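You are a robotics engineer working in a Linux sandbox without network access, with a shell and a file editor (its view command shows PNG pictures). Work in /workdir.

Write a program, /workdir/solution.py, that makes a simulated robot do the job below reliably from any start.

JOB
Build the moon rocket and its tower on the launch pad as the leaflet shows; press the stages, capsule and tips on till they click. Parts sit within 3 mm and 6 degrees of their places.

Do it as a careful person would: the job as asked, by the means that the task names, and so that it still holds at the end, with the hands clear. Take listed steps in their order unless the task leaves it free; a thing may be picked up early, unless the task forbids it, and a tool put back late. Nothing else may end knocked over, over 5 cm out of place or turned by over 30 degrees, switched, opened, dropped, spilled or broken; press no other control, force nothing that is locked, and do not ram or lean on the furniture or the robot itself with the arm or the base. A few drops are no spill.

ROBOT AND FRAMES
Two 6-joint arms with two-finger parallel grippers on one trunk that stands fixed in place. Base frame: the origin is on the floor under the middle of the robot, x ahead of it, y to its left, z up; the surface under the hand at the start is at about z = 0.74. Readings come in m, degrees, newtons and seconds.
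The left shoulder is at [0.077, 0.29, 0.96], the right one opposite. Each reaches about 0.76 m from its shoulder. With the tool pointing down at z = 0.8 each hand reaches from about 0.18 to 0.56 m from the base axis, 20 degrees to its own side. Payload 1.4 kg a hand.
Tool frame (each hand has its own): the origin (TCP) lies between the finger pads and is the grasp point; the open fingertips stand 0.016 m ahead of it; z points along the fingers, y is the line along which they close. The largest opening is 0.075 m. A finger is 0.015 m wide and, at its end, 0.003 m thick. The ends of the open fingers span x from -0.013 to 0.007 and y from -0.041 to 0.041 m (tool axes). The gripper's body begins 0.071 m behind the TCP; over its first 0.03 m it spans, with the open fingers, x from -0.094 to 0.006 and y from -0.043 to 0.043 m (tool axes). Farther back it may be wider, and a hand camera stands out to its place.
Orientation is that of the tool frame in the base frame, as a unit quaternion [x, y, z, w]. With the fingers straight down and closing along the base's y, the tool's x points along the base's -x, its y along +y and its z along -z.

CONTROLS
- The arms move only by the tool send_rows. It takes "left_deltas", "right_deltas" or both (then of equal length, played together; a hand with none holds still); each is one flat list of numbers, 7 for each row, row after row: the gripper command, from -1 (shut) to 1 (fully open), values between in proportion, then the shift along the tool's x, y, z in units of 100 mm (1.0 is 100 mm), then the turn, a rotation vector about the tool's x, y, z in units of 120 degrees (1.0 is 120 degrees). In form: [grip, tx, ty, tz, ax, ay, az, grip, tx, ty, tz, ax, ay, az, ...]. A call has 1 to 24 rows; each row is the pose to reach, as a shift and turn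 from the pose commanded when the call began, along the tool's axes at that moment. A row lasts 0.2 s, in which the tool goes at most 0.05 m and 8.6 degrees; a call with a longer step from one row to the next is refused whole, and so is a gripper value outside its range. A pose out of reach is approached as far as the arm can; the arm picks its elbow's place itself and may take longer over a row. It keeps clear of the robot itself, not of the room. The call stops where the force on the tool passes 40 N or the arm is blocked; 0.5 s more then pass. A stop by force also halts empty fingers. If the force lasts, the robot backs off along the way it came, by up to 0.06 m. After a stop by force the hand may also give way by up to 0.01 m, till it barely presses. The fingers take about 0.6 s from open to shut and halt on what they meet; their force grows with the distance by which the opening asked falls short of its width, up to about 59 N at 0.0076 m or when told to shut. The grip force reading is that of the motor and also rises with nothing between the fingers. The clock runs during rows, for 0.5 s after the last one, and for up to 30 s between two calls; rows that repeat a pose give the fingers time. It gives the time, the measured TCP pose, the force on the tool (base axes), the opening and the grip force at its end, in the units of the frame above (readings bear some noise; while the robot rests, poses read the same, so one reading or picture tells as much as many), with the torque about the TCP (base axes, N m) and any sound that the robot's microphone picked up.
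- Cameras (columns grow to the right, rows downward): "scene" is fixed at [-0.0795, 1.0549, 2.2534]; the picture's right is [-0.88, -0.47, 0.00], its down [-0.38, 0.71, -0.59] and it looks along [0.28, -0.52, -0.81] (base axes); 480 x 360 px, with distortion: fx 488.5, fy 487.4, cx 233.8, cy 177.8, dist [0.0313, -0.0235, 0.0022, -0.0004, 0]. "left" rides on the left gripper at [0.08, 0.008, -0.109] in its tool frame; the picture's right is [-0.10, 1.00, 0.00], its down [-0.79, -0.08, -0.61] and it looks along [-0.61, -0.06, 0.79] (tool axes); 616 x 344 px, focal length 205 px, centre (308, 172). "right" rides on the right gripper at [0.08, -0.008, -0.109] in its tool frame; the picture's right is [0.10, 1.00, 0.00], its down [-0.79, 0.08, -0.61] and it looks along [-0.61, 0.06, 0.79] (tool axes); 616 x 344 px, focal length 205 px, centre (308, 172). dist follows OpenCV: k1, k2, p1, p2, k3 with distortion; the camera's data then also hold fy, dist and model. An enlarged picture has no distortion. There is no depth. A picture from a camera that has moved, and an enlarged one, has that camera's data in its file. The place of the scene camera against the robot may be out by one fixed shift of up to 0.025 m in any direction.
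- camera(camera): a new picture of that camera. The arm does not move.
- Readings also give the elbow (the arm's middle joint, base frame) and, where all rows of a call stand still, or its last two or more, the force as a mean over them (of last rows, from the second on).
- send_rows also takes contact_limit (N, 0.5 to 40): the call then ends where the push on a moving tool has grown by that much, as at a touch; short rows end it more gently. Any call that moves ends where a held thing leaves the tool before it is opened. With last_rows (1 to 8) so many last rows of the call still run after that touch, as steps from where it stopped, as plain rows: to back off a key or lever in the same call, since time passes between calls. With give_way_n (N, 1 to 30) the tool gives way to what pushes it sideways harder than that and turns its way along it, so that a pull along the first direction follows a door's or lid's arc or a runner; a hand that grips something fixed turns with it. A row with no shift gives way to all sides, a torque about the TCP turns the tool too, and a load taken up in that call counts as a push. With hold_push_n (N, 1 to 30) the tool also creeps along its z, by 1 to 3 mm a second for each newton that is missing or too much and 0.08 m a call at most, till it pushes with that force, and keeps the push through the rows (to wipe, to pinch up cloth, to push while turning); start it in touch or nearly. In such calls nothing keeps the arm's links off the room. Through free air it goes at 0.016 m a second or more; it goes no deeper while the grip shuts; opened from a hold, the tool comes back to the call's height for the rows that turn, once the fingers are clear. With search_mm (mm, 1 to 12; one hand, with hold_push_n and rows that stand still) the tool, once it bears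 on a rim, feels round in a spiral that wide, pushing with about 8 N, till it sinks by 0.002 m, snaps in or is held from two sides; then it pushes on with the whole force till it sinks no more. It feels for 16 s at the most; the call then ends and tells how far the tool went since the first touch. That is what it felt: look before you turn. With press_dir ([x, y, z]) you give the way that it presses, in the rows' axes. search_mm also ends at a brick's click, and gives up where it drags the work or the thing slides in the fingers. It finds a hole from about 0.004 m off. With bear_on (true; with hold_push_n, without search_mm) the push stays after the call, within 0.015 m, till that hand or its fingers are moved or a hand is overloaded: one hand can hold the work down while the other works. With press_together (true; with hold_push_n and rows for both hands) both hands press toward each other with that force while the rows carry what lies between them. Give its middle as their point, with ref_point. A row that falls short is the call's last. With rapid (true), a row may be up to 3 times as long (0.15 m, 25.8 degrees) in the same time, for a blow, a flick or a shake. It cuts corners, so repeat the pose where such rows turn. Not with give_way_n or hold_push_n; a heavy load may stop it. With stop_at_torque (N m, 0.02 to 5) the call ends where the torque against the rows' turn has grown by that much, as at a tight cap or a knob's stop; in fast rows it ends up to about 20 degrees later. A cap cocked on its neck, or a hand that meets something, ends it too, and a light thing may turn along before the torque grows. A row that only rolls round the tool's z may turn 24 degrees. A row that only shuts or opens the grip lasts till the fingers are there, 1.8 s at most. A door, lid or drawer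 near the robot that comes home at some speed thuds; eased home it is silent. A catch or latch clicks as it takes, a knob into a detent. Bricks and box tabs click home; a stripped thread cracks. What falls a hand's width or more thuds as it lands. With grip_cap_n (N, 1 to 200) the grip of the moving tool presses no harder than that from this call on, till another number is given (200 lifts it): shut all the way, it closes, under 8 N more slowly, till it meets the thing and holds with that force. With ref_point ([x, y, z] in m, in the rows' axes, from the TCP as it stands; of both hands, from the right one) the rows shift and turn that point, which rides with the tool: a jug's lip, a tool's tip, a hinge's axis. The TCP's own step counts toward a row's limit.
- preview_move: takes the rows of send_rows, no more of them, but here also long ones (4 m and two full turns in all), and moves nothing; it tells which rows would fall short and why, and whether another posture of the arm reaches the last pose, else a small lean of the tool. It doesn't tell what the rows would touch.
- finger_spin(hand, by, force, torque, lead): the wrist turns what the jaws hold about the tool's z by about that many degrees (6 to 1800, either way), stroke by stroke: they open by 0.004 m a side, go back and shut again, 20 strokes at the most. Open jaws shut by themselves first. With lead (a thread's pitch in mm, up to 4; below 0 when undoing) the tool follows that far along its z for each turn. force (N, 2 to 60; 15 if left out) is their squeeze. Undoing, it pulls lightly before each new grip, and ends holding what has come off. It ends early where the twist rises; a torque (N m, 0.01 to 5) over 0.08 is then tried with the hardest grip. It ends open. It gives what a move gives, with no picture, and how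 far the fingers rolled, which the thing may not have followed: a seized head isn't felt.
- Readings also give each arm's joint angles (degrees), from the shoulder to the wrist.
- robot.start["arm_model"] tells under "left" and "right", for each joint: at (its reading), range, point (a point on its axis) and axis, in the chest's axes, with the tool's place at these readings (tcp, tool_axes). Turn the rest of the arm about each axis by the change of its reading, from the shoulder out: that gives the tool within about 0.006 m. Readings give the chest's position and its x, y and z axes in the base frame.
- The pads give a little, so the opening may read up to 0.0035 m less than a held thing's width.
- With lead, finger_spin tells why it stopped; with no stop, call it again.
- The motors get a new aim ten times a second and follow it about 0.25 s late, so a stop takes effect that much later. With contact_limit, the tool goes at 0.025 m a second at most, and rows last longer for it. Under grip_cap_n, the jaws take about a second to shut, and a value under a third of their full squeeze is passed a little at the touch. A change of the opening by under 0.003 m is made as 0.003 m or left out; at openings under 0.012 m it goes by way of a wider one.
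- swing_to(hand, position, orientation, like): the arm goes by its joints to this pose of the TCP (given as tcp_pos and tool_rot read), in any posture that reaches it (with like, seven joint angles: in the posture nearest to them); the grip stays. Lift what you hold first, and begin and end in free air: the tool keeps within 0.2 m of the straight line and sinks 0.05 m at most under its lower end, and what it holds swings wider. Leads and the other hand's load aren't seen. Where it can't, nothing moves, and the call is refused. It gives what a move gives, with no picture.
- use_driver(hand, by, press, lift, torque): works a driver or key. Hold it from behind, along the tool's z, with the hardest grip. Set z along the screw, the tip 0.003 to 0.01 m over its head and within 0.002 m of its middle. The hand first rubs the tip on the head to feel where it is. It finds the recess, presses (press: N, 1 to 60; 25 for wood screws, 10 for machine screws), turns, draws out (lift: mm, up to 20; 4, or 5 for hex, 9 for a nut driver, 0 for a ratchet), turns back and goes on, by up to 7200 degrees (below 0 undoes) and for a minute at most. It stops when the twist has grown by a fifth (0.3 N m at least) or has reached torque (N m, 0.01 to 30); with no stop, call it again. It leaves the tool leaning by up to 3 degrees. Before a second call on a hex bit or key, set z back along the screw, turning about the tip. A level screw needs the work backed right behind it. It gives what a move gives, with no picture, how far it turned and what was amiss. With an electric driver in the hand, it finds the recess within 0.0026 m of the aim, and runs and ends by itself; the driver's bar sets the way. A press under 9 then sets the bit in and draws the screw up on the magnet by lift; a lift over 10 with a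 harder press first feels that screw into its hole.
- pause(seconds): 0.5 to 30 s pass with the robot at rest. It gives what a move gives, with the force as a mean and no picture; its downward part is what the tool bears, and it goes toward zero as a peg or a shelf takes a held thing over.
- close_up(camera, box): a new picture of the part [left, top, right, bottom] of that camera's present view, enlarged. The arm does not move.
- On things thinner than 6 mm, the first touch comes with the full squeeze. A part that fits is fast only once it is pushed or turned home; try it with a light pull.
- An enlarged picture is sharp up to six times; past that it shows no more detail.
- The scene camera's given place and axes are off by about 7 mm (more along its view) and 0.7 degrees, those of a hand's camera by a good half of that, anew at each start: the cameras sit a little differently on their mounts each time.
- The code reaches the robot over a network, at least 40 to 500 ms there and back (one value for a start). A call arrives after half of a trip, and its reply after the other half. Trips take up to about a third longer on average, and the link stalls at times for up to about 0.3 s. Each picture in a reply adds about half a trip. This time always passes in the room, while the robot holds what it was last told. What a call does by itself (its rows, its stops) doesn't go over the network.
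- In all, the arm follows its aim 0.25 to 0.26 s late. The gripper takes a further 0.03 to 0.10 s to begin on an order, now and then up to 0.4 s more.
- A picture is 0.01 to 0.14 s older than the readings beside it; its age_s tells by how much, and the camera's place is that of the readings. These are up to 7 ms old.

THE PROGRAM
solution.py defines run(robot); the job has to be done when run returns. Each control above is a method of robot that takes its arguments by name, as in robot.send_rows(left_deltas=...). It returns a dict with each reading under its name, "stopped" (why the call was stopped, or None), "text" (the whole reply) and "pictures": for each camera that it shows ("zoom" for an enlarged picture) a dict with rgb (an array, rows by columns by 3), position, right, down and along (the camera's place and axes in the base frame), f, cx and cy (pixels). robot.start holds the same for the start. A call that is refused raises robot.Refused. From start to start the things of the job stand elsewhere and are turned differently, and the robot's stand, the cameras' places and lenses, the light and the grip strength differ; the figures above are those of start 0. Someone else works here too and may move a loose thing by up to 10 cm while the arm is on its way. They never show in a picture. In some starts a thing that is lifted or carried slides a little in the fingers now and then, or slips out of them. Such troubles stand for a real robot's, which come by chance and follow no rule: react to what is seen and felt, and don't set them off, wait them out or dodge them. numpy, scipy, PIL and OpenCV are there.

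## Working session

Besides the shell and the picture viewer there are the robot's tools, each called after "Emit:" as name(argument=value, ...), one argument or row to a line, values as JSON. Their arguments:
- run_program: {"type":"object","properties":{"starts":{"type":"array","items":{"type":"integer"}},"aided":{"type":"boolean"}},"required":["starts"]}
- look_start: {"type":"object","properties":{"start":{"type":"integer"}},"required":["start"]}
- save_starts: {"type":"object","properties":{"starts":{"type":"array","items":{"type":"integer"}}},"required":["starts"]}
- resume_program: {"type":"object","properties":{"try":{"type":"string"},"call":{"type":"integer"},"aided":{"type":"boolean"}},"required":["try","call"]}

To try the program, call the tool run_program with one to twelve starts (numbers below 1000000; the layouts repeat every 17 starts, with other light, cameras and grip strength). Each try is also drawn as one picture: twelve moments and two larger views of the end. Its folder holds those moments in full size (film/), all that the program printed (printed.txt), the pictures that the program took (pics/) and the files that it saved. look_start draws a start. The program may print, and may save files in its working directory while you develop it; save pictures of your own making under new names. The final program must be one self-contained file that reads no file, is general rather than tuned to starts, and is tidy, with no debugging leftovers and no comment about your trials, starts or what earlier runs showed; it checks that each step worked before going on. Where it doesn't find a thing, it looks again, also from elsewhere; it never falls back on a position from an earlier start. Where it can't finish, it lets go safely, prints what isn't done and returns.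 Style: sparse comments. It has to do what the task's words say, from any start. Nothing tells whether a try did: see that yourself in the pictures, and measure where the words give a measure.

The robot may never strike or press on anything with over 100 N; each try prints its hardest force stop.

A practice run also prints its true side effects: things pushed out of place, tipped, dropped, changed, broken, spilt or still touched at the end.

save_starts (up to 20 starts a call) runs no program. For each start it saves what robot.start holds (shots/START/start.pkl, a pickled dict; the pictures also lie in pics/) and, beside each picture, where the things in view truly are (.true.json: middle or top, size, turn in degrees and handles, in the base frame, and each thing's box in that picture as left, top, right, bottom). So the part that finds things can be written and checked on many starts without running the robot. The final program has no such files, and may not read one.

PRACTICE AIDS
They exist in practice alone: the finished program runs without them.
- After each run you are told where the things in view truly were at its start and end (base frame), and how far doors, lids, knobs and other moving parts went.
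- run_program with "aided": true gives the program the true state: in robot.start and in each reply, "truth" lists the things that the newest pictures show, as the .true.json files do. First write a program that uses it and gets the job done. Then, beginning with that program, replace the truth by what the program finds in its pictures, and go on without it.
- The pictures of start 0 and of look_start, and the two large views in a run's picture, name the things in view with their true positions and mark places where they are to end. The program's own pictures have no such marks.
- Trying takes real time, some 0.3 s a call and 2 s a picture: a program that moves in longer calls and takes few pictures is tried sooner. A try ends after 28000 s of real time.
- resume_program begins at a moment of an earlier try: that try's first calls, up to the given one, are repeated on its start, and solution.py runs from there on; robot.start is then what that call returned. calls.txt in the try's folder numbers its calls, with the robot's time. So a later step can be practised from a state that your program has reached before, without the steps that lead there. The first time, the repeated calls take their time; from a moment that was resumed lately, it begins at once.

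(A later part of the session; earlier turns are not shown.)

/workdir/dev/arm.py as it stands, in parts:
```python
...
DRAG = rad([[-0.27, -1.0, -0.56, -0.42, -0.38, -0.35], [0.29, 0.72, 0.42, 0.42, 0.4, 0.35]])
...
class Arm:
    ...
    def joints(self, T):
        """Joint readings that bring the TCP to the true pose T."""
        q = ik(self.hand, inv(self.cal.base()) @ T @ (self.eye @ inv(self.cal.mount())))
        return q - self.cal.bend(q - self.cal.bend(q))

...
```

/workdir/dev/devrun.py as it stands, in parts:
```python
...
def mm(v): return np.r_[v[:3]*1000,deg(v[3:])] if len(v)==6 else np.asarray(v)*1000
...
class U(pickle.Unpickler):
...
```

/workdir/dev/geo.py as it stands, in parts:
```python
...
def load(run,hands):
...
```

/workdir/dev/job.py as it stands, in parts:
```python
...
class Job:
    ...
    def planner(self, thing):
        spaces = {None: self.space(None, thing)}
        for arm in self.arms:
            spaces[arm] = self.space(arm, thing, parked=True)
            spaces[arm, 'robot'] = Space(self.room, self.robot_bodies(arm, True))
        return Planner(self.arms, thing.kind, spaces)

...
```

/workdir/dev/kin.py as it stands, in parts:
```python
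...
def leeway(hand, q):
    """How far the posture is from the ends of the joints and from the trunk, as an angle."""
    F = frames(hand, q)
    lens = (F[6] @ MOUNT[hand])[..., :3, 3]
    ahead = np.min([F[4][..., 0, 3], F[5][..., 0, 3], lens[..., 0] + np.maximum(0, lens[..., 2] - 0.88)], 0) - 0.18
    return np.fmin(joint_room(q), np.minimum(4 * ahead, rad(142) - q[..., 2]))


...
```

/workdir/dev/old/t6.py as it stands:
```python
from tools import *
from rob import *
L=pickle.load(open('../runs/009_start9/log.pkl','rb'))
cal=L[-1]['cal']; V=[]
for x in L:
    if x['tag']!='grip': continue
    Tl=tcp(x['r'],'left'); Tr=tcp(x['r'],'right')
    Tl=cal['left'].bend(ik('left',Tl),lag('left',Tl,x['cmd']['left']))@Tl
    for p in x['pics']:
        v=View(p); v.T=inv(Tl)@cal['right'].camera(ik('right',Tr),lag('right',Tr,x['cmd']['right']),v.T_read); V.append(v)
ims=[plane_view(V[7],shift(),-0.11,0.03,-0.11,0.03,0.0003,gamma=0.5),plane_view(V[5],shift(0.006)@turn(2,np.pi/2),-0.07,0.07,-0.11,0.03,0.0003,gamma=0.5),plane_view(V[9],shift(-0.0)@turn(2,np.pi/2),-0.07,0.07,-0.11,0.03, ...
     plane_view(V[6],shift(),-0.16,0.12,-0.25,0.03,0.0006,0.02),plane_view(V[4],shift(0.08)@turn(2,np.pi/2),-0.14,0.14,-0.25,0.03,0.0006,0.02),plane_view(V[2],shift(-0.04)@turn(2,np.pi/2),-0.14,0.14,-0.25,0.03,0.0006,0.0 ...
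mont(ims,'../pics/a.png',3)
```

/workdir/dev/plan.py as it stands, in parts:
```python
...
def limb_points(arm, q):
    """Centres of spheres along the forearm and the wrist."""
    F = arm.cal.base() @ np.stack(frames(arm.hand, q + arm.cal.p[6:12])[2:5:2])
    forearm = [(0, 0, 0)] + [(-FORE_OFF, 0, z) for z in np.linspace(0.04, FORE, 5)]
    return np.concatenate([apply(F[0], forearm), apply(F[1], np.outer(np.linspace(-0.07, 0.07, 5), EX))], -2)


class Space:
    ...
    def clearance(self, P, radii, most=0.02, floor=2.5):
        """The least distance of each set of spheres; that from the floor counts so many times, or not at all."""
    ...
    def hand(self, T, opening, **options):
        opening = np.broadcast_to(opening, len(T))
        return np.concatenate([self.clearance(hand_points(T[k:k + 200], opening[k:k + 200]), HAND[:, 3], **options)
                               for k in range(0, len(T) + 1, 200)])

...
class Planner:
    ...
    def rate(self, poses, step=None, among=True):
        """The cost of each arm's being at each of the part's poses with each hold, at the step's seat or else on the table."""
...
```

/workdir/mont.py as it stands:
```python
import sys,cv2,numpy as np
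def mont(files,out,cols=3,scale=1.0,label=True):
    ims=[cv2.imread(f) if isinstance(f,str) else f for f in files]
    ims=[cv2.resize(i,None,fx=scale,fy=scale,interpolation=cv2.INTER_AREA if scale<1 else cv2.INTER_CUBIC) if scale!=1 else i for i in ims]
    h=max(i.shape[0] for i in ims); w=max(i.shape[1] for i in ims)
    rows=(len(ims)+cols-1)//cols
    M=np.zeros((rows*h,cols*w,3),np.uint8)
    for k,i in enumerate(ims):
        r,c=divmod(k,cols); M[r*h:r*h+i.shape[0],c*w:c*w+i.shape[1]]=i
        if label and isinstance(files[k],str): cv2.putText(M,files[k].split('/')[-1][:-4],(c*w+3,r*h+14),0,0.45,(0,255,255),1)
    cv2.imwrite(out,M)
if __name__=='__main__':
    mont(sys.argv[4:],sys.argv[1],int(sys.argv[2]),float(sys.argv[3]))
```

```bash
cd /workdir/runs; grep -v 'stops so far' 025_start4/trace.txt | awk '$1>=402 && $1<=457' | cut -c1-190; echo; grep -v 'stops so far' 025_start4/trace.txt | awk '$1>=364 && $1<=379' | cut -c1-190; ls 025_start4 025_start4/film
```

```text
 402   line err [ 0.2 -1.6  1.  -0.  -0.2 -0.1] F [-1.3  0.3 -0.6] w 38.4
 402 PLAN t638 cpu38 booster tip [ 337.5 -145.9  762.8] left cost 3.6 w25 tilt -49->53 seat H[ 9.7  0.  19.7]
 403   go right [-12. -26. 120.  55.   0.   0.]
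 405   go left [-58.  30. 122. -23.   1.   1.]
 407   cal n20 [ 0.1 -0.2  0.1 -0.  -0.   0. ]
 408   fit measure booster tip sc 0.90 n 47 d [-2.5 -1.  -0.4  0.2  0.1 -2.2] sd [0.5 1.  0.4] true [8.6 0.1 0. ] y57.0 t101
 409   line err [-1.5  1.1 -0.2 -0.1  0.3  0. ] F [0.3 1.1 1.6] w 44.9
 411   fit measure booster tip sc 0.91 n 43 d [-0.1  0.2 -0.2  0.1  0.  -0.1] sd [0.4 0.8 0.2] true [ 8.7 -0.1  0.2] y57.0 t101
 412   line err [-0.   0.6 -0.7  0.2 -0.1 -0.1] F [-0.3  2.5  1.2] w 44.9
 413   line err [ 0.2 -1.6  1.7 -0.2 -0.4  0. ] F [-0.9  1.   1.4] w 44.9
 414   line err [-0.9 -0.5 -0.6  0.   0.1 -0. ] F [-0.2  0.   0.1] w 44.9
 414   settle err [-0.9 -0.5 -0.6  0.   0.1 -0. ] F [-0.2  0.   0.1] w 44.9
 415   grip 0.0 -> 23.8 f 28.6
 416   line err [ 2.1  0.4  0.1  0.2 -0.1  0.4] F [ 0.1  0.  -0.8] w 23.8
 417   line err [ 0.2 -0.2  0.5 -0.2 -0.1 -0.2] F [ 0.9 -0.6 -0.8] w 23.8
 419   fit check_hold booster tip sc 0.90 n 30 d [ 0.3  0.1  0.1  0.1 -0.2 -1.2] sd [0.6 1.2 0.2] true [ 7.5  0.4 -0.4] y73.0 t101
 419 seat
 421   go left [-16.  25. 102.  49.  52. -94.]
 423   fit check_hold booster tip sc 0.95 n 29 d [-0.   0.   0.   0.1 -0.  -0. ] sd [0.1 0.4 1.3] true [ 5.7 -0.3  0.5] y88.0 t0
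 424   cal n21 [-0.3 -0.3  0.2 -0.   0.  -0. ]
 424   fit sight_pad group sc 0.50 n 173 d [ 1.6  1.  -0.6 -0.3  0.1  1. ] sd [0.3 0.4 0.7] 
 425   line err [ 0.2  0.6  0.3  0.2  0.  -0. ] F [ 2.4 -0.2  0.8] w 23.8
 425   settle err [ 0.2  0.6  0.3  0.2  0.  -0. ] F [ 2.4 -0.2  0.8] w 23.8
 426   line err [ 0.7 -0.1 -1.1  0.2 -0.2  0.2] F [-0.1  0.3  0.1] w 23.8
 428   fit check_hold booster tip sc 0.88 n 29 d [ 0.1  0.   0.1 -0.  -0.2  0. ] sd [0.1 0.4 1.3] true [7.4 1.3 0.9] y89.0 t1
 428   fit sight_host booster pair sc 0.60 n 48 d [-1.5 -1.   0.  -0.   0.1 -0.4] sd [0.2 0.3 0.4] true [ 7.5  0.8 -0.4] y168.0 t0
 429   line err [0.2 0.7 0.4 0.1 0.  0.2] F [ 0.7 -0.5  0.3] w 23.8
 430   line err [ 0.  -0.6  1.7 -0.2 -0.1 -0. ] F [0.4 0.2 1.5] w 23.8
 431   line err [ 0.7 -0.1  1.  -0.3 -0.2 -0.3] F [ 0.1 -0.3  1.9] w 23.8
 431 LOWER booster tip True [ 0.7 -0.3  1.2 -0.3 -0.2 -0.3]
 432   push err [-0.3 -0.1 -0.5 -0.3 -0.  -0.2] F [-0.1  0.2  5.4] w 23.8 [-0. -0. -5.]
 433   push err [-0.4  0.1 -2.1 -0.1  0.1 -0.2] F [ 0.5 -0.3 12.3] w 23.8 [ -0.  -0. -11.]
 434   push err [-1.   0.4 -3.2  0.1  0.2 -0.2] F [-0.7 -0.1 15.9] w 23.8 [ -0.  -0. -15.]
 435   push err [-1.   0.7 -4.   0.2  0.3 -0.2] F [-0.4  0.2 17.9] w 23.8 [ -0.  -0. -18.]
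 436   push err [-1.2  0.7 -4.8  0.3  0.3 -0.2] F [-1.  -0.1 20.6] w 23.8 [ -0.  -0. -21.]
 437   push err [-1.6  1.  -6.   0.4  0.3 -0.4] F [-1.6 -0.3 23.4] w 23.8 [ -0.  -0. -24.]
 438   push err [-0.8 -1.1  2.  -1.4  0.3 -0.2] F [-0.3 -0.4 -0.5] w 23.8 [0. 0. 2.]
 439   grip 29.8 -> 29.8 f 0.0
 439 bear_down
 440   line err [-0.4  0.7  0.1  0.   0.1  0. ] F [-0.7 -0.4 -1.4] w 29.8
 441   grip 14.0 -> 14.0 f 0.0
 442   push err [-11.6  20.1 -62.2  12.6   3.2  -0. ] F [-0.8 -0.4 -0.1] w 14.0 [ -0.  -0. -14.]
 443   push err [-15.7  28.9 -80.3  17.4   3.7  -0.2] F [-0.5 -0.1  0.3] w 14.0 [ -0.  -0. -18.]
 444   push err [-19.   36.9 -95.5  21.3   4.1  -0.5] F [1.  0.3 0.3] w 14.0 [ -0.  -0. -22.]
 445   push err [ -26.    46.  -111.3   25.2    5.1   -1. ] F [-0.3  0.3  0.1] w 14.0 [ -0.  -0. -26.]
 446   push err [ -32.8   56.3 -127.3   29.3    6.    -1.7] F [-0.1  0.   0.8] w 14.0 [ -0.  -0. -30.]
 447   push err [ -41.9   67.1 -141.6   33.3    6.9   -2.4] F [ 0.9 -0.5 -0.4] w 14.0 [ -0.  -0. -34.]
 448   push err [-3.2  0.8 -4.5 -1.   1.7  0. ] F [-0.3  0.7 -1.7] w 14.0 [0. 0. 2.]
 449   grip 27.0 -> 27.0 f 0.1
 450   line err [-1.3 -0.6 -0.2 -0.2 -0.  -0.1] F [-1.3 -0.7  0.1] w 27.0
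 453   fit confirm booster tip sc 0.18 n 35 d [ 0.2 -0.3  0.3  0.1  1.2 -0. ] sd [0.3 0.9 1.5] true [ 15.  -15.2   2.4] y-27.0 t103
 453 SETBACK the booster tip is not home
 453 PLAN t727 cpu41 booster tip [372.6  37.1 892.1] left cost 2.6 w25 tilt -14->-15 seat H[-4.3  0.  23.3]
 454   go left [-41.  25.  77.  65.  -6. -27.]
 456   cal n22 [-0.1  0.1  0.   0.   0.  -0. ]
 457   fit measure booster tip sc 0.36 n 44 d [ 0.1 -1.1 -0.1 -0.8 -0.3  0.2] sd [0.6 0.2 0.7] true [ 14.9 -14.2   2.5] y-27.0 t103
 457 SETBACK the booster tip is not where it was
 457 seek

 364   fit check_hold booster tip sc 0.92 n 31 d [-0.  -0.   0.2  0.4  0.2 -0. ] sd [0.2 0.5 1.1] true [7.7 0.2 0.1] y-80.0 t0
 365   cal n10 [ 0.  -0.1 -0.1 -0.   0.   0. ]
 365   fit sight_pad group sc 0.57 n 126 d [-0.1  0.6  0.2  0.   0.  -0.6] sd [0.4 0.5 0.8] 
 365   settle err [ 0.6 -1.8 -0.4 -0.1  0.2  0.4] F [ 0.1 -0.1  0.1] w 23.9
 366   line err [-0.5 -0.  -0.7 -0.   0.2 -0.2] F [ 0.3 -0.8  1. ] w 23.9
 368   fit check_hold booster tip sc 0.82 n 32 d [-0.1 -0.   0.1  0.3  0.3 -0. ] sd [0.2 0.5 1.1] true [6.8 0.5 0.7] y-81.0 t0
 368   fit sight_host booster pair sc 0.66 n 62 d [ 0.1 -0.3  0.   0.   0.2  0.4] sd [0.1 0.3 0.4] true [ 6.5 -0.1 -1. ] y169.0 t0
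 369   line err [ 1.  -0.7  0.4 -0.2 -0.   0.1] F [-1.6  0.6  0.4] w 23.9
 370   line err [ 0.1 -0.1 -0.2 -0.1 -0.1 -0.3] F [ 1.5 -0.1  0.7] w 23.9
 371   line err [-0.2  0.9  2.4  0.4 -0.4 -0.1] F [-0.4 -0.9  1. ] w 23.9
 371 LOWER booster tip True [-0.   1.1  0.6  0.4 -0.4 -0.1]
 372   push err [-0.2 -0.1 -1.7 -0.1 -0.3 -0.1] F [ 0.7 -0.2  5.9] w 23.9 [-0. -0. -5.]
 373   push err [-1.2 -0.7 -3.7 -0.3 -0.3  0.1] F [-0.7 -0.8 10.9] w 23.9 [ -0.  -0. -11.]
 374    !! None ['heard: snap']
 374   push err [-1.2 -0.9 -5.8 -0.6 -0.2  0. ] F [-0.2 -0.8 15.5] w 23.9 [ -0.  -0. -15.]
 375   push err [-1.1  0.1 -0.8  0.6  0.1 -0.1] F [1. 0. 0.] w 23.9 [0. 0. 2.]
 376   grip 29.9 -> 30.0 f 0.1
 377   line err [ 1.2  0.6 -1.2  0.1 -0.1 -0.1] F [ 0.  -0.2 -0.1] w 30.0
 379   fit confirm booster tip sc 0.90 n 32 d [ 0.2 -0.4 -0.4  0.3  0.2  0. ] sd [0.3 0.8 1. ] true [7.1 0.6 0.4] y-80.0 t0
 379 DONE booster tip True
 379 PLAN t595 cpu36 booster tip [ 612.8 -315.1  762.1] right cost 5.3 w25 tilt 16->4 rest [ 338.6 -144.9  762.8] 101 H[12.8  0.   4.6]
025_start4:
calls.txt
ck
film
film.png
log.pkl
ov
pics
printed.txt
solution.py
trace.txt

025_start4/film:
00_0s.png
01_40s.png
02_63s.png
03_118s.png
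04_171s.png
05_216s.png
06_304s.png
07_378s.png
08_520s.png
09_715s.png
10_799s.png
11_908s.png
```

View /workdir/start0/pics/000_scene.png

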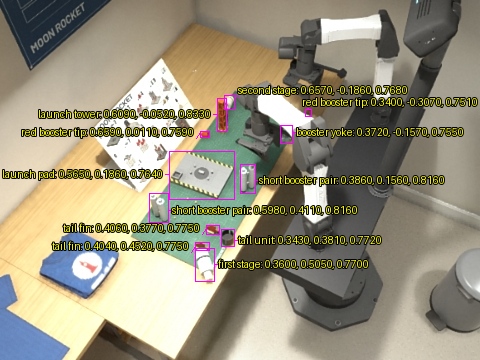

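```bash
cd /workdir/runs; grep -v 'stops so far' 025_start26/trace.txt | tail -22 | cut -c1-190; echo; grep -v 'stops so far' 025_start28/trace.txt | awk '$1>=650 && $1<=662' | cut -c1-190; echo;  grep -v 'stops so far' 025_start28/trace.txt | awk '$1>=760 && $1<=800' | cut -c1-160
```

```text
 717   go left [ 50. -20. 114.  51.  -0.   1.]
 718   go right [25. 45. 93. -3.  6.  6.]
 720   cal n17 [ 0.  0.  0.  0. -0.  0.]
 721   fit measure capsule sc 0.72 n 118 d [ 0.8  0.6 -0.7 -0.1  0.3 -0.9] sd [0.6 0.2 0.2] true [-2.1 13.4  0.6] y97.0 t0
 722   line err [-5.1 -6.2 -2.6 -1.1  0.8 -0.4] F [-1.4 -1.8  0.4] w 39.0
 722 SETBACK the right hand did not get there
 723   line err [-3.9 -1.5 -3.7 -0.6  0.6 -0. ] F [ 2.   1.5 -0.3] w 39.0
 723 PLAN t1022 cpu76 capsule [612.1 -67.4 747.4] None
Traceback (most recent call last):
  File "/workdir/dev/devrun.py", line 83, in run
    try: main(SPY,job,CFG)
         ~~~~^^^^^^^^^^^^^
  File "solution.py", line 9, in main
    job.do(step)
    ~~~~~~^^^^^^
  File "/workdir/dev/job.py", line 416, in do
    self.advance(step, shunned)
    ~~~~~~~~~~~~^^^^^^^^^^^^^^^
  File "/workdir/dev/job.py", line 403, in advance
    raise Impasse('no hand can bring the %s to its seat' % step.kind.name)
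job.Impasse: no hand can bring the capsule to its seat
 723 END t1022 cpu76

 650   line err [-2.6 -2.6  1.7 -0.8  0.8  0. ] F [-1.3 -1.6  0.9] w 34.0
 651   grip 48.0 -> 47.7 f 0.0
 652   line err [-3.5 -2.1  0.3 -0.9  0.4 -0.3] F [-1.1 -0.3 -0.8] w 47.7
 652 PLAN t960 cpu76 second stage [326.8  16.8 748. ] left cost 1.2 w35 tilt -23->-23 seat H[-3.2  0.  41.2]
 653   go right [-10. -26. 118.  58.   3.   1.]
 655   go left [-42.  24. 110.  34.  22.  62.]
 657   cal n33 [ 0.   0.1  0.   0.  -0.  -0. ]
 658   fit measure second stage sc 0.82 n 201 d [ 0.  -0.9  0.2 -0.1  0.   0. ] sd [0.1 0.3 0.3] true [ 2.2  0.  -0.7] y-48.0 t0
 659   line err [-7.1  3.2 -5.7  0.5  1.2 -0.2] F [-0.2  0.1  0.6] w 54.8
 659 SETBACK the left hand did not get there
 660   line err [-3.   1.7 -0.6  0.5  0.6  0.1] F [-0.7  0.7 -0.9] w 54.8
 660 PLAN t976 cpu77 second stage [326.8  15.9 748.2] left cost 2.0 w35 tilt 15->15 seat H[ 0.6  0.  46.1]
 662   go left [-33.  35.  96.  51.  16. -76.]

 760   line err [ 2.2 -1.5  0.1 -0.  -0.5 -0.2] F [-0.7  0.5  0.1] w 26.6
 760   settle err [ 2.2 -1.5  0.1 -0.  -0.5 -0.2] F [-0.7  0.5  0.1] w 26.6
 761   grip 0.0 -> 14.1 f 29.0
 762   line err [-2.2  0.2 -1.7 -0.3  0.5  0.1] F [-0.3  0.2  0.1] w 14.1
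 763   line err [-2.3 -0.9 -1.4 -0.4  0.7 -0.2] F [-1.8 -0.5 -1.2] w 14.1
 765   fit check_hold spike sc 0.74 n 46 d [-0.  -0.1 -0.2  0.2  0.  -0.2] sd [0.1 0.2 0.8] true [2.3 0.8 0.5] y15.0 t90
 765 seat
 768   go right [ 36.  43.  65.   8. -47. -20.]
 770   fit check_hold spike sc 0.71 n 46 d [ 0.   0.1  0.   0.1  0.3 -0. ] sd [0.1 0.8 0.2] true [ 2.6 -0.1 -0.1] y-102.0 t2
 771   cal n16 [0. 0. 0. 0. 0. 0.]
 771   fit sight_pad group sc 0.63 n 212 d [-0.8  1.6 -0.6 -0.1  0.  -0.4] sd [1.  1.6 0.2] 
 772   line err [ 0.2 -1.5 -7.3 -1.2  0.8 -0.1] F [-0.4 -0.8 -0.6] w 14.1
 773   line err [-2.4  0.3 -6.1 -1.   0.9  0.1] F [3.4 2.  0. ] w 14.1
 773   settle err [-2.4  0.3 -6.1 -1.   0.9  0.1] F [3.4 2.  0. ] w 14.1
 774   line err [-3.1 -1.4 -3.7 -1.3  1.2  0. ] F [0.2 0.  1.6] w 14.1
 776   fit check_hold spike sc 0.54 n 46 d [ 0.1  0.2 -0.  -0.   0.3 -0. ] sd [0.2 1.  0.3] true [ 2.5 -0.1  0. ] y-102.0 t2
 776   fit check_hold spike sc 0.49 n 46 d [ 0.4  1.2 -0.2 -3.   0.4  0. ] sd [0.2 1.7 0.6] true [ 2.2 -1.   0.3] y-102.0 t2
 776   fit check_hold spike sc 0.54 n 44 d [ 0.  -1.   2.6 -1.6  1.  -0. ] sd [0.2 1.5 0.5] true [ 2.4 -4.6 -0.9] y-102.0 t2
 776   fit check_hold spike sc 0.40 n 47 d [ 0.3 -1.1  0.7 -0.4 -1.8  0.1] sd [0.2 1.6 0.5] true [2.4 1.  5.7] y-102.0 t2
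 776   fit check_hold spike sc 0.67 n 44 d [-0.2  0.1 -3.8  2.6  0.5 -0. ] sd [0.2 1.3 0.4] true [ 2.6 -3.6 -1.4] y-102.0 t2
 776   fit check_hold spike sc 0.49 n 51 d [ 0.6 -2.5  0.4  3.6  0.1 -0.1] sd [0.1 1.5 0.5] true [2.  3.  2.3] y-102.0 t2
 776   fit check_hold spike sc 0.36 n 46 d [-0.1 -2.   0.8  4.6 -3.   0.4] sd [0.2 1.9 0.6] true [ 2.6 -3.3  3.6] y-102.0 t2
 776   fit check_hold spike sc 0.40 n 51 d [ 0.2 -2.2  2.6  8.7 -2.5  0.1] sd [0.1 1.8 0.6] true [2.5 2.4 6.5] y-102.0 t2
 776   fit check_hold spike sc 0.52 n 44 d [ 0.   0.7 -1.8 10.   0.6 -0.2] sd [0.2 1.5 0.5] true [ 2.4 -3.8 -0.7] y-102.0 t2
 776   fit check_hold spike sc 0.67 n 44 d [-0.1  3.3 -1.5 -9.3  0.8  0.2] sd [0.2 1.3 0.4] true [ 2.6 -3.  -1.2] y-102.0 t2
 776   fit check_hold spike sc 0.66 n 44 d [-0.2 -1.7  0.4 -9.1  0.9  0.2] sd [0.2 1.3 0.4] true [ 2.7 -3.7 -1.4] y-102.0 t2
 776   fit check_hold spike sc 0.53 n 42 d [ 0.6 -3.5 -0.5  0.9  0.8  0.1] sd [0.1 1.6 0.6] true [2.  3.7 4.2] y-102.0 t2
 776   fit check_hold spike sc 0.65 n 44 d [-0.3  0.5 -6.5 -9.1  0.8  0.2] sd [0.2 1.4 0.4] true [ 2.7 -3.7 -1.4] y-102.0 t2
 776   fit check_hold spike sc 0.37 n 48 d [ 0.1 -0.3  1.8 11.  -3.1  0.9] sd [0.2 2.2 0.8] true [2.6 2.1 4.4] y-102.0 t2
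 776   fit check_hold spike sc 0.43 n 44 d [-0.  -0.2  1.2 -2.  -3.   1.9] sd [0.2 1.9 0.6] true [ 2.6 -3.8  6.6] y-102.0 t2
 776   fit check_hold spike sc 0.40 n 52 d [ 0.4 -0.1  2.6  5.3 -3.   1.3] sd [0.1 1.8 0.6] true [2.4 1.6 9.9] y-102.0 t2
 776   fit check_hold spike sc 0.41 n 42 d [ 0.5 -1.   1.2 -2.6 -0.3  0.3] sd [0.2 1.6 0.6] true [ 2.  -0.8 -0.3] y-102.0 t2
 776   fit check_hold spike sc 0.45 n 37 d [-1.   0.6 -2.6  2.4 -0.  -0. ] sd [0.4 1.4 0.6] true [ 3.6  1.  -3.5] y-102.0 t2
 776   fit check_hold spike sc 0.32 n 33 d [-0.7 -0.8 -0.  -1.1 -1.2 -0.6] sd [0.4 1.6 0.7] true [ 3.1 -3.4 -4.4] y-102.0 t2
 776   fit check_hold spike sc 0.42 n 33 d [-0.5 -3.2  2.   0.2 -1.9 -1. ] sd [0.3 1.3 0.5] true [ 3.2  4.5 -1.8] y-102.0 t2
 776   fit check_hold spike sc 0.15 n 21 d [ 0.3 -0.5  1.  -0.9  0.1  0. ] sd [0.5 2.5 0.9] true [  2.   -1.6 -12.4] y-102.0 t2
 776   fit sight_host capsule sc 0.63 n 75 d [ 0.5 -0.   0.1  0.1  0.1  0. ] sd [0.1 0.7 0.1] true [ 2.3 -1.8 -0.5] y-165.0 t0
 777   line err [-2.5  0.1 -1.2 -0.4  0.5  0. ] F [-0.4  0.2  0. ] w 14.1
 778   line err [-1.   1.   7.3 -0.1 -0.3  0.2] F [-1.5 -1.3  2.2] w 14.1
 779   push err [-0.4  2.4  2.4  0.5 -0.9  0.5] F [ 0.  -0.9  4.2] w 14.1 [ 0.   0.  -2.5]
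 779 LOWER spike False [-0.3  2.5  7.6  0.5 -0.9  0.5]
 780   line err [-0.4 -2.  -2.2 -0.9  1.  -0.3] F [ 0.4 -0.4  0.1] w 14.1
 782   fit check_hold spike sc 0.72 n 44 d [ 0.  -0.2 -0.   0.  -0.   0. ] sd [0.1 1.  0.3] true [ 3.1 -5.  -1.9] y-102.0 t3
 782   fit sight_host capsule sc 0.65 n 75 d [-0.2  0.3  0.4  0.   0.   0. ] sd [0.1 0.7 0.1] true [ 2.9 -2.1 -0.8] y-165.0 t0
 783   line err [-1.1 -0.1 -1.5 -0.5  0.5  0.1] F [2.7 1.2 1.8] w 14.1
 784   line err [ 1.7  1.1  7.6  0.2 -0.6 -0. ] F [0.9 0.2 2.1] w 14.1
 785   push err [-0.8  1.9  2.   0.5 -0.5  0.8] F [-0.5 -0.7  4.1] w 14.1 [ 0.   0.  -2.5]
 785 LOWER spike False [-0.9  2.   7.2  0.5 -0.5  0.8]
 786   line err [-0.2 -2.2 -4.8 -1.2  1.1 -0.6] F [-0.4  0.1 -1.7] w 14.1
 788   fit check_hold spike sc 0.72 n 44 d [ 0.  -0.4 -0.   0.2  0.   0. ] sd [0.1 1.  0.3] true [ 1.9 -3.1 -1.2] y-102.0 t3
 788   fit sight_host capsule sc 0.68 n 74 d [ 1.2 -0.5  0.2  0.1  0.   0. ] sd [0.1 0.7 0.1] true [ 1.5 -1.4 -0.6] y-165.0 t0
 789   line err [-3.3  0.9 -0.4 -0.9  0.8  0.1] F [0.7 0.1 0.4] w 14.1
 790   line err [-1.   2.1  6.9  0.2 -0.5  0.4] F [0.5 0.6 3.8] w 14.1
 791   push err [-1.7  2.5  1.9  0.4 -0.5  0.7] F [-0.9  0.2  4.2] w 14.1 [ 0.   0.  -2.5]
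 791 LOWER spike False [-1.7  2.6  7.3  0.4 -0.5  0.7]
 792   line err [ 0.7 -2.1 -3.1 -1.3  0.9 -0.8] F [-0.5 -0.8 -0.6] w 14.1
 794   fit check_hold spike sc 0.73 n 44 d [-0.  -0.3 -0.   0.3 -0.   0. ] sd [0.1 1.  0.3] true [ 3.9 -5.1 -0.9] y-102.0 t3
 794   fit sight_host capsule sc 0.64 n 78 d [-0.8  0.4 -0.1  0.  -0.1  0. ] sd [0.1 0.7 0.1] true [ 3.5 -2.2 -0.3] y-165.0 t0
 795   line err [-2.  -0.1  2.1 -0.8  0.5  0.1] F [3.2 1.2 0.5] w 14.1
 796   line err [-0.4  1.2  4.9  0.4 -0.4  0.4] F [0.6 1.3 2.8] w 14.1
 797   line err [ 1.2  1.9  7.7  0.7 -1.1  0.3] F [0.3 0.6 3.7] w 14.1
 798   push err [-1.   2.1  1.3  0.6 -0.6  0.8] F [-1.4  0.1  4.2] w 14.1 [ 0.   0.  -2.5]
 798 LOWER spike False [-1.1  2.3  7.1  0.6 -0.6  0.8]
 799   line err [-0.2 -2.9 -3.2 -1.4  1.3 -0.8] F [1.5 1.3 0.4] w 14.1
```

```bash
cd /workdir/dev; cat t6.py t4.py; ls /workdir/runs | tr '\n' ' '; du -sh /workdir/runs; df -h /workdir | tail -1
```

```text
from tools import *
from plan import *
PARK={'left':rad([50,-20,115,50,0,0]),'right':rad([-12,-25,120,55,0,0])}
K={k.name:k for k in KIT}
def arm_body(arm,q):
    s=Shape(); oct=np.vstack([np.eye(3),-np.eye(3),unit(list(product((-1,1),repeat=3)))])
    for P,r in ((hand_points(arm.tool(q),OPEN),HAND[:,3]),(limb_points(arm,q),LIMB_RADII)):
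        s.solid((P[:,None]+r[:,None,None]*oct).reshape(-1,3)/MM)
    return s.done(),np.eye(4)
class A(Arm):
    def __init__(s,h,cal,eye): s.hand=h; s.cal=cal; s.eye=eye; s.q=PARK[h]; s.play=np.zeros(6); s.opening=s.width=0.05; s.held=None
SEATS=[(TAIL,shift(),.045,0)]+[(FIN,turn(2,a)@shift(y=.036),.045,0) for a in (0,np.pi)]+[(BOOSTER,shift(x),.06,0) for x in (-.036,.036)]+[(FIRST,shift(z=.038),.115,.3),(YOKE,shift(z=.122),.045,0)]+[(TIP,shift(x*MM,y*MM,.126),.05,.3) for x,y in PINS]+[(SECOND,shift(z=.136),.045,.3),(CAPSULE,shift(z=.182),.04,.3),(SPIKE,shift(z=.209),.035,0),(TOWER,shift(.078,.05),.04,0)]
if __name__=='__main__':
  print({k.name:len(h.H) for k,h in HOLDS.items()},len(HAND))
  for s in map(int,sys.argv[1:]):
    f,R0,cals,eyes=pickle.load(open(f'/tmp/fd{s}.pkl','rb')); R=Room(R0.low); R.leaflet=R0.leaflet; R.fixtures+=R0.fixtures[2:]
    arms=[A(h,cals[h],eyes[h]) for h in BASE]; th=[[K[n],K[n].resting(T,R),False] for n,T in f]; pad=[T for k,T,_ in th if k is PAD][0]
    R.fixtures+=[(FIN_STAND if k is FIN else TOWER_STAND,T) for k,T,_ in th if k in(FIN,TOWER)]
    txt='';t0=time.time()
    for kind,seat,rise,press in SEATS:
        t=min([t for t in th if t[0] is kind and not t[2]],key=lambda t:norm(t[1][:3,3]-pad[:3,3])); txt+=' '+kind.name[:3]+kind.name.split()[-1][:2]+':'
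        for hop in range(5):
            bodies=[(k.shape,T) for k,T,_ in (u for u in th if u is not t)]+R.fixtures+R.leaflet
            sp={None:Space(R,bodies)}
            for a,b in zip(arms,arms[::-1]):
                robot=[(TRUNK,a.cal.base()),arm_body(b,PARK[b.hand])]; sp[a]=Space(R,bodies+robot); sp[a,'robot']=Space(R,robot)
            m=Planner(arms,kind,sp).plan(t[1],pad@seat,rise,press)
            if m is None: txt+='FAIL%s'%(t[1][:2,3]); break
            a=m.arm; T0,T1=m.start@m.H,m.end@m.H
            tilt=lambda T:deg(np.arccos(-T[2,2]))*(1 if T[2,0]>0 else -1)
            a.held=None; a.opening=a.width=m.width+0.01; ok=Space(R,bodies+[(kind.shape,t[1])]).route(a,a.joints(T0@shift(z=-BACK))) is not None
            a.q=a.joints(shift(z=LIFT)@T0@shift(z=-.03)); a.held=type('X',(),{'kind':kind}); a.hold=inv(m.H); a.opening=a.width=m.width
            ok2=sp[a].route(a,a.joints(shift(z=rise)@T1 if m.rest is None else shift(z=LIFT)@T1@shift(z=-.03))) is not None; a.q=a.joints(T1@shift(z=-BACK))
            txt+='%s%.1f(%d,%d|%.0f,%.0f)%s%s%s'%(a.hand[0].upper(),m.cost,tilt(T0),tilt(T1),*(1000*sp[None].hand(np.array([T0,T1]),m.width+.004)),'' if ok else '!in','' if ok2 else '!out','' if m.rest is None else 'u' if m.rest[2,2]>.99 else 'l')
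            if m.rest is None: break
            t[1]=m.rest
        t[1],t[2]=pad@seat,True
    print(s,'%.0fs'%(time.time()-t0),' '.join(x for x in txt.split(' ') if 'FAIL' in x or '!' in x or ']' in x or x.count('(')>2 or any(c+d+'.' in x for c in 'LR' for d in '6789')),'hops',txt.count('('),flush=True)
from tools import *
from find import *
import json,glob
NAME={'launch pad':PAD,'tail unit':TAIL,'tail fin':FIN,'short booster pair':BOOSTER,'booster yoke':YOKE,'launch tower':TOWER,'first stage':FIRST,'red booster tip':TIP,'second stage':SECOND,'crew capsule':CAPSULE,'nose spike':SPIKE}
def truth(s,R):
    th=json.load(open(f'/workdir/shots/{s%17}/pics/000_scene.true.json'))['things']
    tw=[t for t in th if t['name']=='launch tower'][0]; A=shift(*(R.low+(0.2625,0.225)))@turn(2,-rad(tw['yaw']+90))@shift(-tw['centre'][0],-tw['centre'][1])
    return [(NAME[t['name']],apply(A,t['centre']),t) for t in th]
if __name__=='__main__':
  for s in map(int,sys.argv[1:]):
    vs,R,cals,eyes=pickle.load(open(f'/tmp/rm{s}.pkl','rb')); R.leaflet=[]; R.find_leaflet(vs); tr=truth(s,R); t0=time.time()
    S=Search(R,vs,R.table[0],R.high+(0.1,0.14)); print(s,'%.1f'%(time.time()-t0))
    for k in KIT:
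        t0=time.time(); fits=S.find(k); txt=''
        for f,p in fits:
            m=apply(f.T,k.shape.middle); d=min(norm(m-c) for kk,c,t in tr if kk is k)
            txt+=' | %s%.2f %.2f p%.1f t%3d'%('*' if d<0.012 else ' ',f.score,f.colour,p,deg(np.arccos(f.T[2,2])))
        print('%-13s'%k.name,txt,'%.1fs'%(time.time()-t0))
        if fits: S.known.append((k.shape,fits[0][0].T))
002_start9 003_start9 004_start9 005_start1 005_start4 005_start9 006_start1 006_start4 006_start9 007_start7 007_start8 008_start12 009_start9 010_start1 010_start4 010_start9 011_start1 012_start17 012_start18 012_start19 012_start20 012_start21 012_start22 012_start23 012_start24 012_start25 013_start0 013_start1 013_start2 013_start3 013_start4 013_start5 013_start6 013_start7 013_start8 014_start10 014_start11 014_start12 014_start13 014_start14 014_start15 014_start16 014_start9 015_start11 015_start4 016_start1 016_start10 016_start11 016_start4 017_start1 017_start2 017_start3 017_start4 018_start1 018_start4 019_start4 020_start11 020_start4 021_start11 021_start2 021_start4 022_start11 023_start2 024_start2 025_start11 025_start2 025_start26 025_start27 025_start28 025_start4 2.9G	/workdir/runs
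/dev/vda        252G  5.5G   76G   7% /
```

```bash
cd /workdir/runs/025_start28; ls ov | grep -E '^07(65|70|76|82)'; python /workdir/mont.py /workdir/pics/a.png 2 1.0 ov/0765_check_hold_spike.jpg ov/0770_check_hold_spike.jpg ov/0776_sight_host_capsule.jpg ov/0782_check_hold_spike.jpg
```

```text
0765_check_hold_spike.jpg
0770_check_hold_spike.jpg
0776_check_hold_spike.jpg
0776_sight_host_capsule.jpg
0782_check_hold_spike.jpg
0782_sight_host_capsule.jpg
```

View /workdir/pics/a.png

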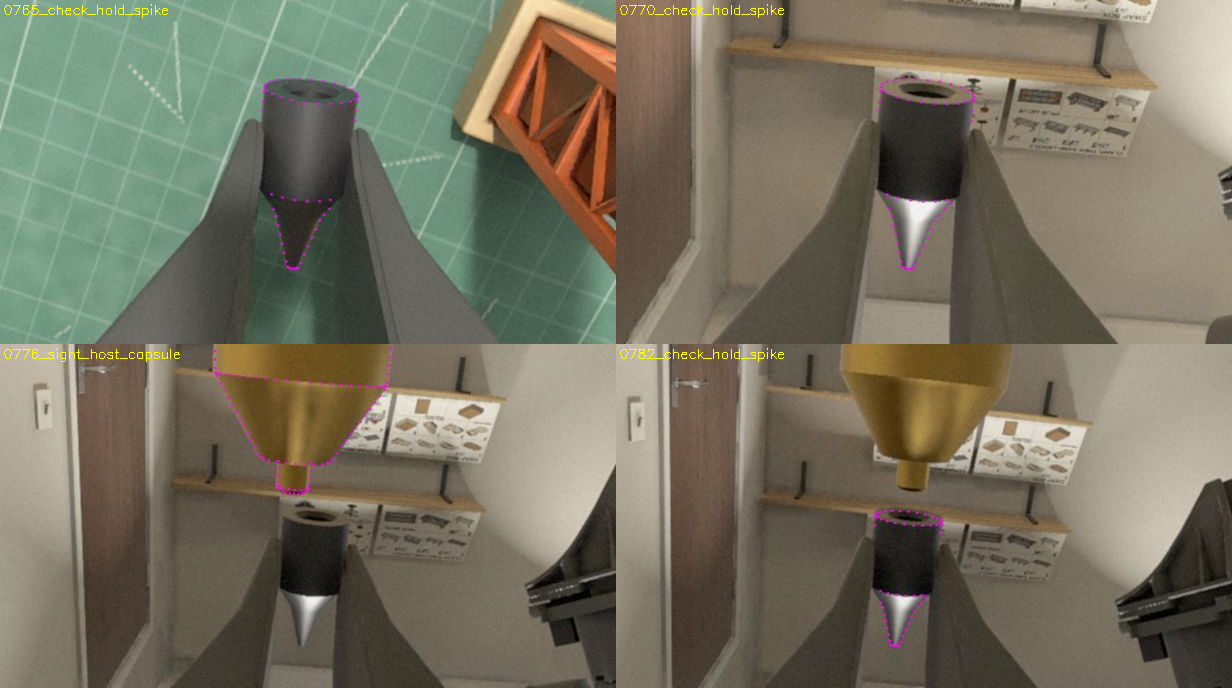

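```bash
cd /workdir/dev; cat > t20.py <<'E'
from tools import *
import glob
from arm import DRAG
print('DRAG',deg(DRAG))
for d in sorted(glob.glob('/workdir/runs/025_*')):
    L=pickle.load(open(d+'/log.pkl','rb'))
    for h in ('left','right'):
        R=[(g-s,a-q,n) for hh,s,g,a,q,free,n in L if hh==h and free]
        D=deg(np.array([r[0] for r in R])); E=deg(np.array([r[1] for r in R]))
        txt=''
        for j in range(6):
            for sg in (-1,1):
                m=(sg*D[:,j]>0.7)&(np.abs(D).max(1)<15)
                txt+=' %5.2f±%.2f'%(np.median(E[m,j]),E[m,j].std())
            txt+=' |'
        print(d[-7:],h[0],txt)
E
python t20.py
```

```text
DRAG [[-0.27 -1.   -0.56 -0.42 -0.38 -0.35]
 [ 0.29  0.72  0.42  0.42  0.4   0.35]]
start11 l  -0.25±0.07  0.29±0.09 | -0.95±0.23  0.83±0.27 | -0.45±0.34  0.42±0.41 | -0.49±0.39  0.32±0.28 | -0.61±0.00  0.33±0.00 | -0.48±0.22  0.08±0.22 |
start11 r    nan±nan  0.30±0.00 | -0.82±0.28  0.73±0.20 | -0.65±0.27  1.00±0.00 | -0.64±0.31  0.27±0.29 |   nan±nan   nan±nan |   nan±nan   nan±nan |
_start2 l  -0.27±0.08  0.38±0.06 | -1.13±0.44  0.53±0.58 | -0.46±0.90  0.48±0.49 | -0.53±0.45  0.52±0.51 | -0.70±0.19  0.57±0.23 | -0.30±0.19  0.61±0.16 |
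_start2 r  -0.17±0.06  0.25±0.08 | -1.00±0.15  0.68±0.20 | -0.49±0.32  0.44±0.34 | -0.48±0.27  0.42±0.36 | -0.56±0.25  0.59±0.15 | -0.44±0.22  0.40±0.18 |
start26 l  -0.17±0.08  0.42±0.17 | -0.93±0.21  0.84±0.33 | -0.63±0.73  0.20±0.33 | -0.52±0.22  0.33±0.42 |   nan±nan  0.41±0.06 | -0.43±0.17  0.39±0.16 |
start26 r  -0.20±0.07  0.25±0.10 | -1.09±0.24  0.69±0.21 | -0.60±0.40  0.39±0.31 | -0.60±0.33  0.39±0.57 | -0.68±0.47  0.53±0.17 | -0.27±0.14  0.31±0.16 |
start27 l  -0.27±0.07  0.12±0.10 | -1.13±0.25  0.65±0.19 | -0.53±0.27  0.49±0.32 | -0.50±0.28  0.51±0.32 | -0.50±0.02  0.52±0.13 | -0.61±0.17  0.49±0.11 |
start27 r  -0.28±0.09  0.36±0.08 | -0.96±0.19  0.80±0.17 | -0.49±0.29  0.35±0.38 | -0.46±0.31  0.41±0.25 | -0.80±0.16  0.60±0.24 | -0.33±0.16  0.40±0.18 |
start28 l  -0.17±0.10  0.40±0.06 | -1.19±0.33  0.74±0.26 | -0.66±0.63  0.29±0.45 | -0.51±0.40  0.27±0.42 | -0.63±0.25  1.13±0.60 | -0.45±0.19  0.49±0.26 |
start28 r  -0.33±0.15  0.27±0.16 | -1.00±0.59  0.90±0.39 | -0.72±0.60  0.77±0.84 | -1.78±1.07 -0.54±0.95 | -1.66±0.55 -0.60±0.00 | -0.27±0.38  0.83±0.45 |
_start4 l  -0.28±0.08  0.33±0.07 | -1.06±0.20  0.72±0.24 | -0.54±0.32  0.45±0.35 | -0.42±0.32  0.36±0.26 |   nan±nan  0.17±0.00 | -0.39±0.16  0.53±0.15 |
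_start4 r  -0.18±0.12  0.26±0.01 | -0.97±0.23  0.90±0.27 | -0.55±0.42  0.33±0.27 | -0.34±0.37  0.32±0.30 | -0.53±0.00   nan±nan | -0.30±0.19 -0.00±0.27 |
numpy/_core/fromnumeric.py:3860: RuntimeWarning: Mean of empty slice.
  return _methods._mean(a, axis=axis, dtype=dtype,
numpy/_core/_methods.py:144: RuntimeWarning: invalid value encountered in scalar divide
  ret = ret.dtype.type(ret / rcount)
numpy/_core/_methods.py:222: RuntimeWarning: Degrees of freedom <= 0 for slice
  ret = _var(a, axis=axis, dtype=dtype, out=out, ddof=ddof,
numpy/_core/_methods.py:180: RuntimeWarning: invalid value encountered in divide
  arrmean = um.true_divide(arrmean, div, out=arrmean,
numpy/_core/_methods.py:214: RuntimeWarning: invalid value encountered in scalar divide
  ret = ret.dtype.type(ret / rcount)
```

```bash
cd /workdir/runs; for s in 26 28; do grep -v 'stops so far' 025_start$s/trace.txt | grep -B2 -A4 -E '!! [a-z]|blocked' | cut -c1-200; echo ==; done; grep -E 'blocked|left the tool' 025_start2[68]/trace.txt | cut -c1-260 | grep -v 'None' | head; grep -n 'blocked' 025_start28/calls.txt | cut -c1-300
```

```text
==
==
025_start26/trace.txt: 629    !! stopped in row 4 (right hand): the arm was blocked; the commanded pose is now the measured one ['stops so far: 1', 'stopped in row 4 (right hand): the arm was blocked; the commanded pose is now the measured one']
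025_start26/trace.txt: 636    !! stopped in row 6 (right hand): the arm was blocked; the commanded pose is now the measured one ['stops so far: 2', 'stopped in row 6 (right hand): the arm was blocked; the commanded pose is now the measured one']
025_start28/trace.txt: 563    !! stopped in row 4 (right hand): the arm was blocked; the commanded pose is now the measured one ['stops so far: 1', 'stopped in row 4 (right hand): the arm was blocked; the commanded pose is now the measured one']
025_start28/trace.txt: 570    !! stopped in row 6 (right hand): the arm was blocked; the commanded pose is now the measured one ['stops so far: 2', 'stopped in row 6 (right hand): the arm was blocked; the commanded pose is now the measured one']
025_start28/trace.txt: 620    !! stopped in row 4 (left hand): the held thing left the tool; the commanded pose is now the measured one ['heard: snap', 'stops so far: 2', 'stopped in row 4 (left hand): the held thing left the tool; the commanded pose is now th
```

```bash
cd /workdir/runs; for r in "26 626 640" "28 560 573" "28 612 623"; do set -- $r; awk -v a=$2 -v b=$3 '$1>=a && $1<=b' 025_start$1/trace.txt | grep -v "None \['stops" | cut -c1-130; echo; done; grep -E '^ *(56[2-4])[ :]' 025_start28/calls.txt | cut -c1-600
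```

```text
 626   line err [-0.1 -0.2 -0.8  0.1  0.  -0.2] F [-2.7 -1.9  0.7] w 23.8
 626 LOWER booster tip True [-0.1 -0.2  5.4  0.1  0.  -0.2]
 627   push err [-0.4 -0.6  0.2 -0.2  0.3 -0.1] F [-0.1 -0.4  5.6] w 23.8 [-0. -0. -5.]
 628   push err [-0.8 -0.5 -3.3 -0.2  0.7 -0.2] F [-0.8 -0.8 11.5] w 23.8 [ -0.  -0. -11.]
 629    !! stopped in row 4 (right hand): the arm was blocked; the commanded pose is now the measured one ['stops so far: 1', 'sto
 631   push err [-1.   2.   2.2  1.   0.5  0.4] F [ 0.  -0.4  0.1] w 23.8 [ -0.  -0. -15.]
 632   push err [ 0.   0.2 -2.6  0.   0.3 -0. ] F [-1.9 -2.2 -0.1] w 23.8 [0. 0. 2.]
 633   grip 29.8 -> 30.0 f 0.1
 633 bear_down
 634   line err [ -1.8  -2.5 -10.9  -1.7   1.4  -0.4] F [ 2.5  2.4 -1.2] w 30.0
 635   grip 14.0 -> 21.1 f 29.8
 636    !! stopped in row 6 (right hand): the arm was blocked; the commanded pose is now the measured one ['stops so far: 2', 'sto
 638   push err [-1.8 -0.3 -5.2  0.1  1.2 -0.6] F [-0.6 -0.3  0.1] w 21.1 [ -0.  -0. -14.]
 639   push err [ 1.   0.8 -1.   0.2 -0.2 -0.2] F [ 0.1 -0.7  1.1] w 21.1 [0. 0. 2.]
 640   grip 27.0 -> 26.9 f 0.0

 560   line err [-0.6  0.9  2.6  0.3 -0.1  0.1] F [ 0.5 -0.4  0.5] w 23.7
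 560 LOWER booster tip True [-0.6  1.   4.1  0.3 -0.1  0.1]
 561   push err [-0.1  0.4 -0.1  0.2 -0.1  0.1] F [ 2.2 -0.3  6.2] w 23.7 [-0. -0. -5.]
 562   push err [-0.6 -0.2 -2.5  0.1  0.1  0.1] F [-0.5 -2.2 11.5] w 23.7 [ -0.  -0. -11.]
 563    !! stopped in row 4 (right hand): the arm was blocked; the commanded pose is now the measured one ['stops so far: 1', 'sto
 565   push err [-1.3  1.3  0.8  1.  -0.2  0.9] F [-0.1 -0.3  0.6] w 23.7 [ -0.  -0. -15.]
 566   push err [-0.7  0.1 -3.5  0.2  0.   0.6] F [-1.7 -0.9 -0.7] w 23.7 [0. 0. 2.]
 567   grip 29.7 -> 30.0 f 0.1
 567 bear_down
 568   line err [ -2.2  -1.6 -11.2  -1.4   1.5  -0.1] F [-1.7 -0.3 -0.7] w 30.0
 569   grip 14.0 -> 21.5 f 30.2
 570    !! stopped in row 6 (right hand): the arm was blocked; the commanded pose is now the measured one ['stops so far: 2', 'sto
 572   push err [-2.   0.2 -6.3  0.2  0.5  0.2] F [ 0.  -0.3  0.6] w 21.1 [ -0.  -0. -14.]
 573   push err [-0.6  0.5 -5.6  0.   0.2  0.2] F [1.5 1.  0.3] w 21.1 [0. 0. 2.]

 612   push err [ 0.5 -0.6  0.1 -0.3 -0.4 -0. ] F [-1.3  0.   0.6] w 23.7 [0. 0. 2.]
 613   grip 37.7 -> 37.7 f 0.1
 613 bear_down
 614   line err [-1.4 -1.1 -2.5 -0.   0.5 -0. ] F [-0.7 -0.1 -0.7] w 37.7
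 615   grip 14.0 -> 13.7 f 0.0
 616   push err [-7.4  2.  -4.4  0.6  1.4  0. ] F [ 0.2  0.9 12.6] w 14.8 [ -0.  -0. -14.]
 617   push err [-7.9  2.4 -5.7  0.7  1.6  0.1] F [ 0.6  0.7 16.6] w 15.2 [ -0.  -0. -18.]
 618   push err [-8.6  2.8 -7.2  0.9  2.   0.1] F [ 1.   0.8 19. ] w 15.5 [ -0.  -0. -22.]
 619   push err [-11.4   4.  -10.1   1.3   3.    0.1] F [-0.9  1.6 21.7] w 15.9 [ -0.  -0. -26.]
 620    !! stopped in row 4 (left hand): the held thing left the tool; the commanded pose is now the measured one ['heard: snap', 
 621   push err [-10.7   4.4  -9.    1.4   2.7   0.1] F [ 0.5 -0.4  3. ] w 14.1 [ -0.  -0. -30.]
 622   push err [-0.7  0.4  0.4  0.3 -0.2  0.2] F [ 0.6  0.5 -0.8] w 13.7 [0. 0. 2.]
 623   grip 27.0 -> 26.6 f 0.0

562 827.1 s send_rows
563 829.1 s send_rows
564 830.2 s pause
```

```bash
cd /workdir/dev; grep -E 'PLAN' ../runs/025_start26/trace.txt | tail -3 | cut -c1-200; cat > t21.py <<'E'
import devrun
from devrun import *
job=U(open(sys.argv[1],'rb')).load()
print(job.room.low,[ (T[:3,3]) for s,T in job.room.leaflet])
for t in job.things: 
    if not t.step: print(t.kind.name,mm(t.T[:3,3]),round(deg(np.arccos(t.T[2,2].clip(-1,1)))))
thing=[t for t in job.things if t.kind.name==sys.argv[2] and not t.step][0]
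pl=job.planner(thing); h=pl.holds
c=pl.rate(thing.T@h.spins); print(np.isfinite(c).sum(), len(h.H))
T=(thing.T@h.spins)[:,None]@h.H; T=T.reshape(-1,4,4); W=np.tile(h.width,len(h.spins))
tilt=deg(np.arccos(-T[:,2,2]))*np.sign(T[:,2,0])
for arm in job.arms:
    q=arm.joints(T); ok=leeway(arm.hand,q)>rad(0)
    f=pl.spaces[None].hand(T[ok],W[ok]+0.004)
    print(arm.hand,ok.sum(),(f>0).sum())
    for k in np.argsort(-f)[:12]: print('  ',round(tilt[ok][k]),W[ok][k],'%.1f'%(f[k]*1000),deg(q[ok][k]).round(),'lim %.1f'%(1000*pl.spaces[arm].clearance(limb_points(arm,q[ok][k:k+1]),LIMB_RADII,floor=1)[0]))
E
python t21.py ../runs/025_start26/ck/723.pkl capsule
```

```text
 679 PLAN t955 cpu70 second stage [ 508.8 -238.1  771. ] left cost 2.7 w35 tilt -51->45 seat H[ 7.1  0.  48.5]
 716 PLAN t1008 cpu73 capsule [611.3 -68.  748.1] right cost 6.9 w35 tilt -45->-35 rest [390.  10. 748.] 0 H[-8.5  0.  16.1]
 723 PLAN t1022 cpu76 capsule [612.1 -67.4 747.4] None
[ 0.3 -0.2] [array([0.7, 0.1, 0.7])]
launch pad [508.4 178.7 765.9] 1
launch tower [560.3  -5.  748. ] 0
capsule [612.1 -67.4 747.4] 0
spike [551.3 -67.9 755.5] 90
0 258
left 626 0
   -45 0.035 -8.1 [-36.  78.  37.  25. -18. -20.] lim -3.2
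   -45 0.035 -8.1 [-36.  78.  37.  25. -18. -20.] lim -3.2
   -45 0.035 -10.1 [-36.  78.  37.  24. -18. -20.] lim -3.2
   -45 0.035 -10.2 [-36.  80.  33.  26. -18. -20.] lim -2.4
   -45 0.035 -15.2 [-36.  80.  33.  26. -18. -20.] lim -2.4
   -45 0.035 -17.8 [-34.  75.  43.  18.  -6.  -7.] lim -18.3
   -45 0.035 -17.8 [-34.  76.  43.  18.  -6.  -7.] lim -18.3
   -45 0.035 -19.0 [-36.  80.  33.  26. -18. -20.] lim -2.4
   -45 0.035 -19.0 [-34.  76.  43.  18.  -6.  -7.] lim -18.3
   -45 0.035 -19.4 [-34.  74.  46.  17.  -6.  -7.] lim -15.2
   -45 0.035 -19.4 [-34.  74.  46.  17.  -6.  -7.] lim -15.2
   -45 0.035 -19.4 [-34.  74.  46.  17.  -6.  -7.] lim -15.2
right 716 0
   -30 0.035 -0.5 [ 22.  73.  40.  39. -14. -22.] lim 20.0
   -30 0.035 -0.5 [ 21.  82.  21.  53. -21. -37.] lim 20.0
   -30 0.035 -0.5 [23. 70. 47. 33. -6. -8.] lim 20.0
   -30 0.035 -0.5 [24. 69. 47. 33.  2.  7.] lim 19.5
   -30 0.035 -0.5 [26. 71. 43. 37. 10. 21.] lim 5.6
   -38 0.035 -1.1 [ 21.  64.  60.  20. -17. -21.] lim 20.0
   -38 0.035 -1.1 [ 19.  69.  49.  32. -26. -37.] lim 20.0
   -38 0.035 -1.1 [23. 62. 66. 15. -7. -7.] lim 20.0
   -38 0.035 -1.1 [25. 62. 66. 14.  3.  6.] lim 20.0
   -38 0.035 -1.1 [27. 63. 63. 18. 13. 20.] lim 6.7
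   -45 0.035 -1.4 [ 20.  60.  74.   5. -21. -20.] lim 20.0
   -45 0.035 -1.4 [ 17.  64.  63.  17. -31. -35.] lim 20.0
```

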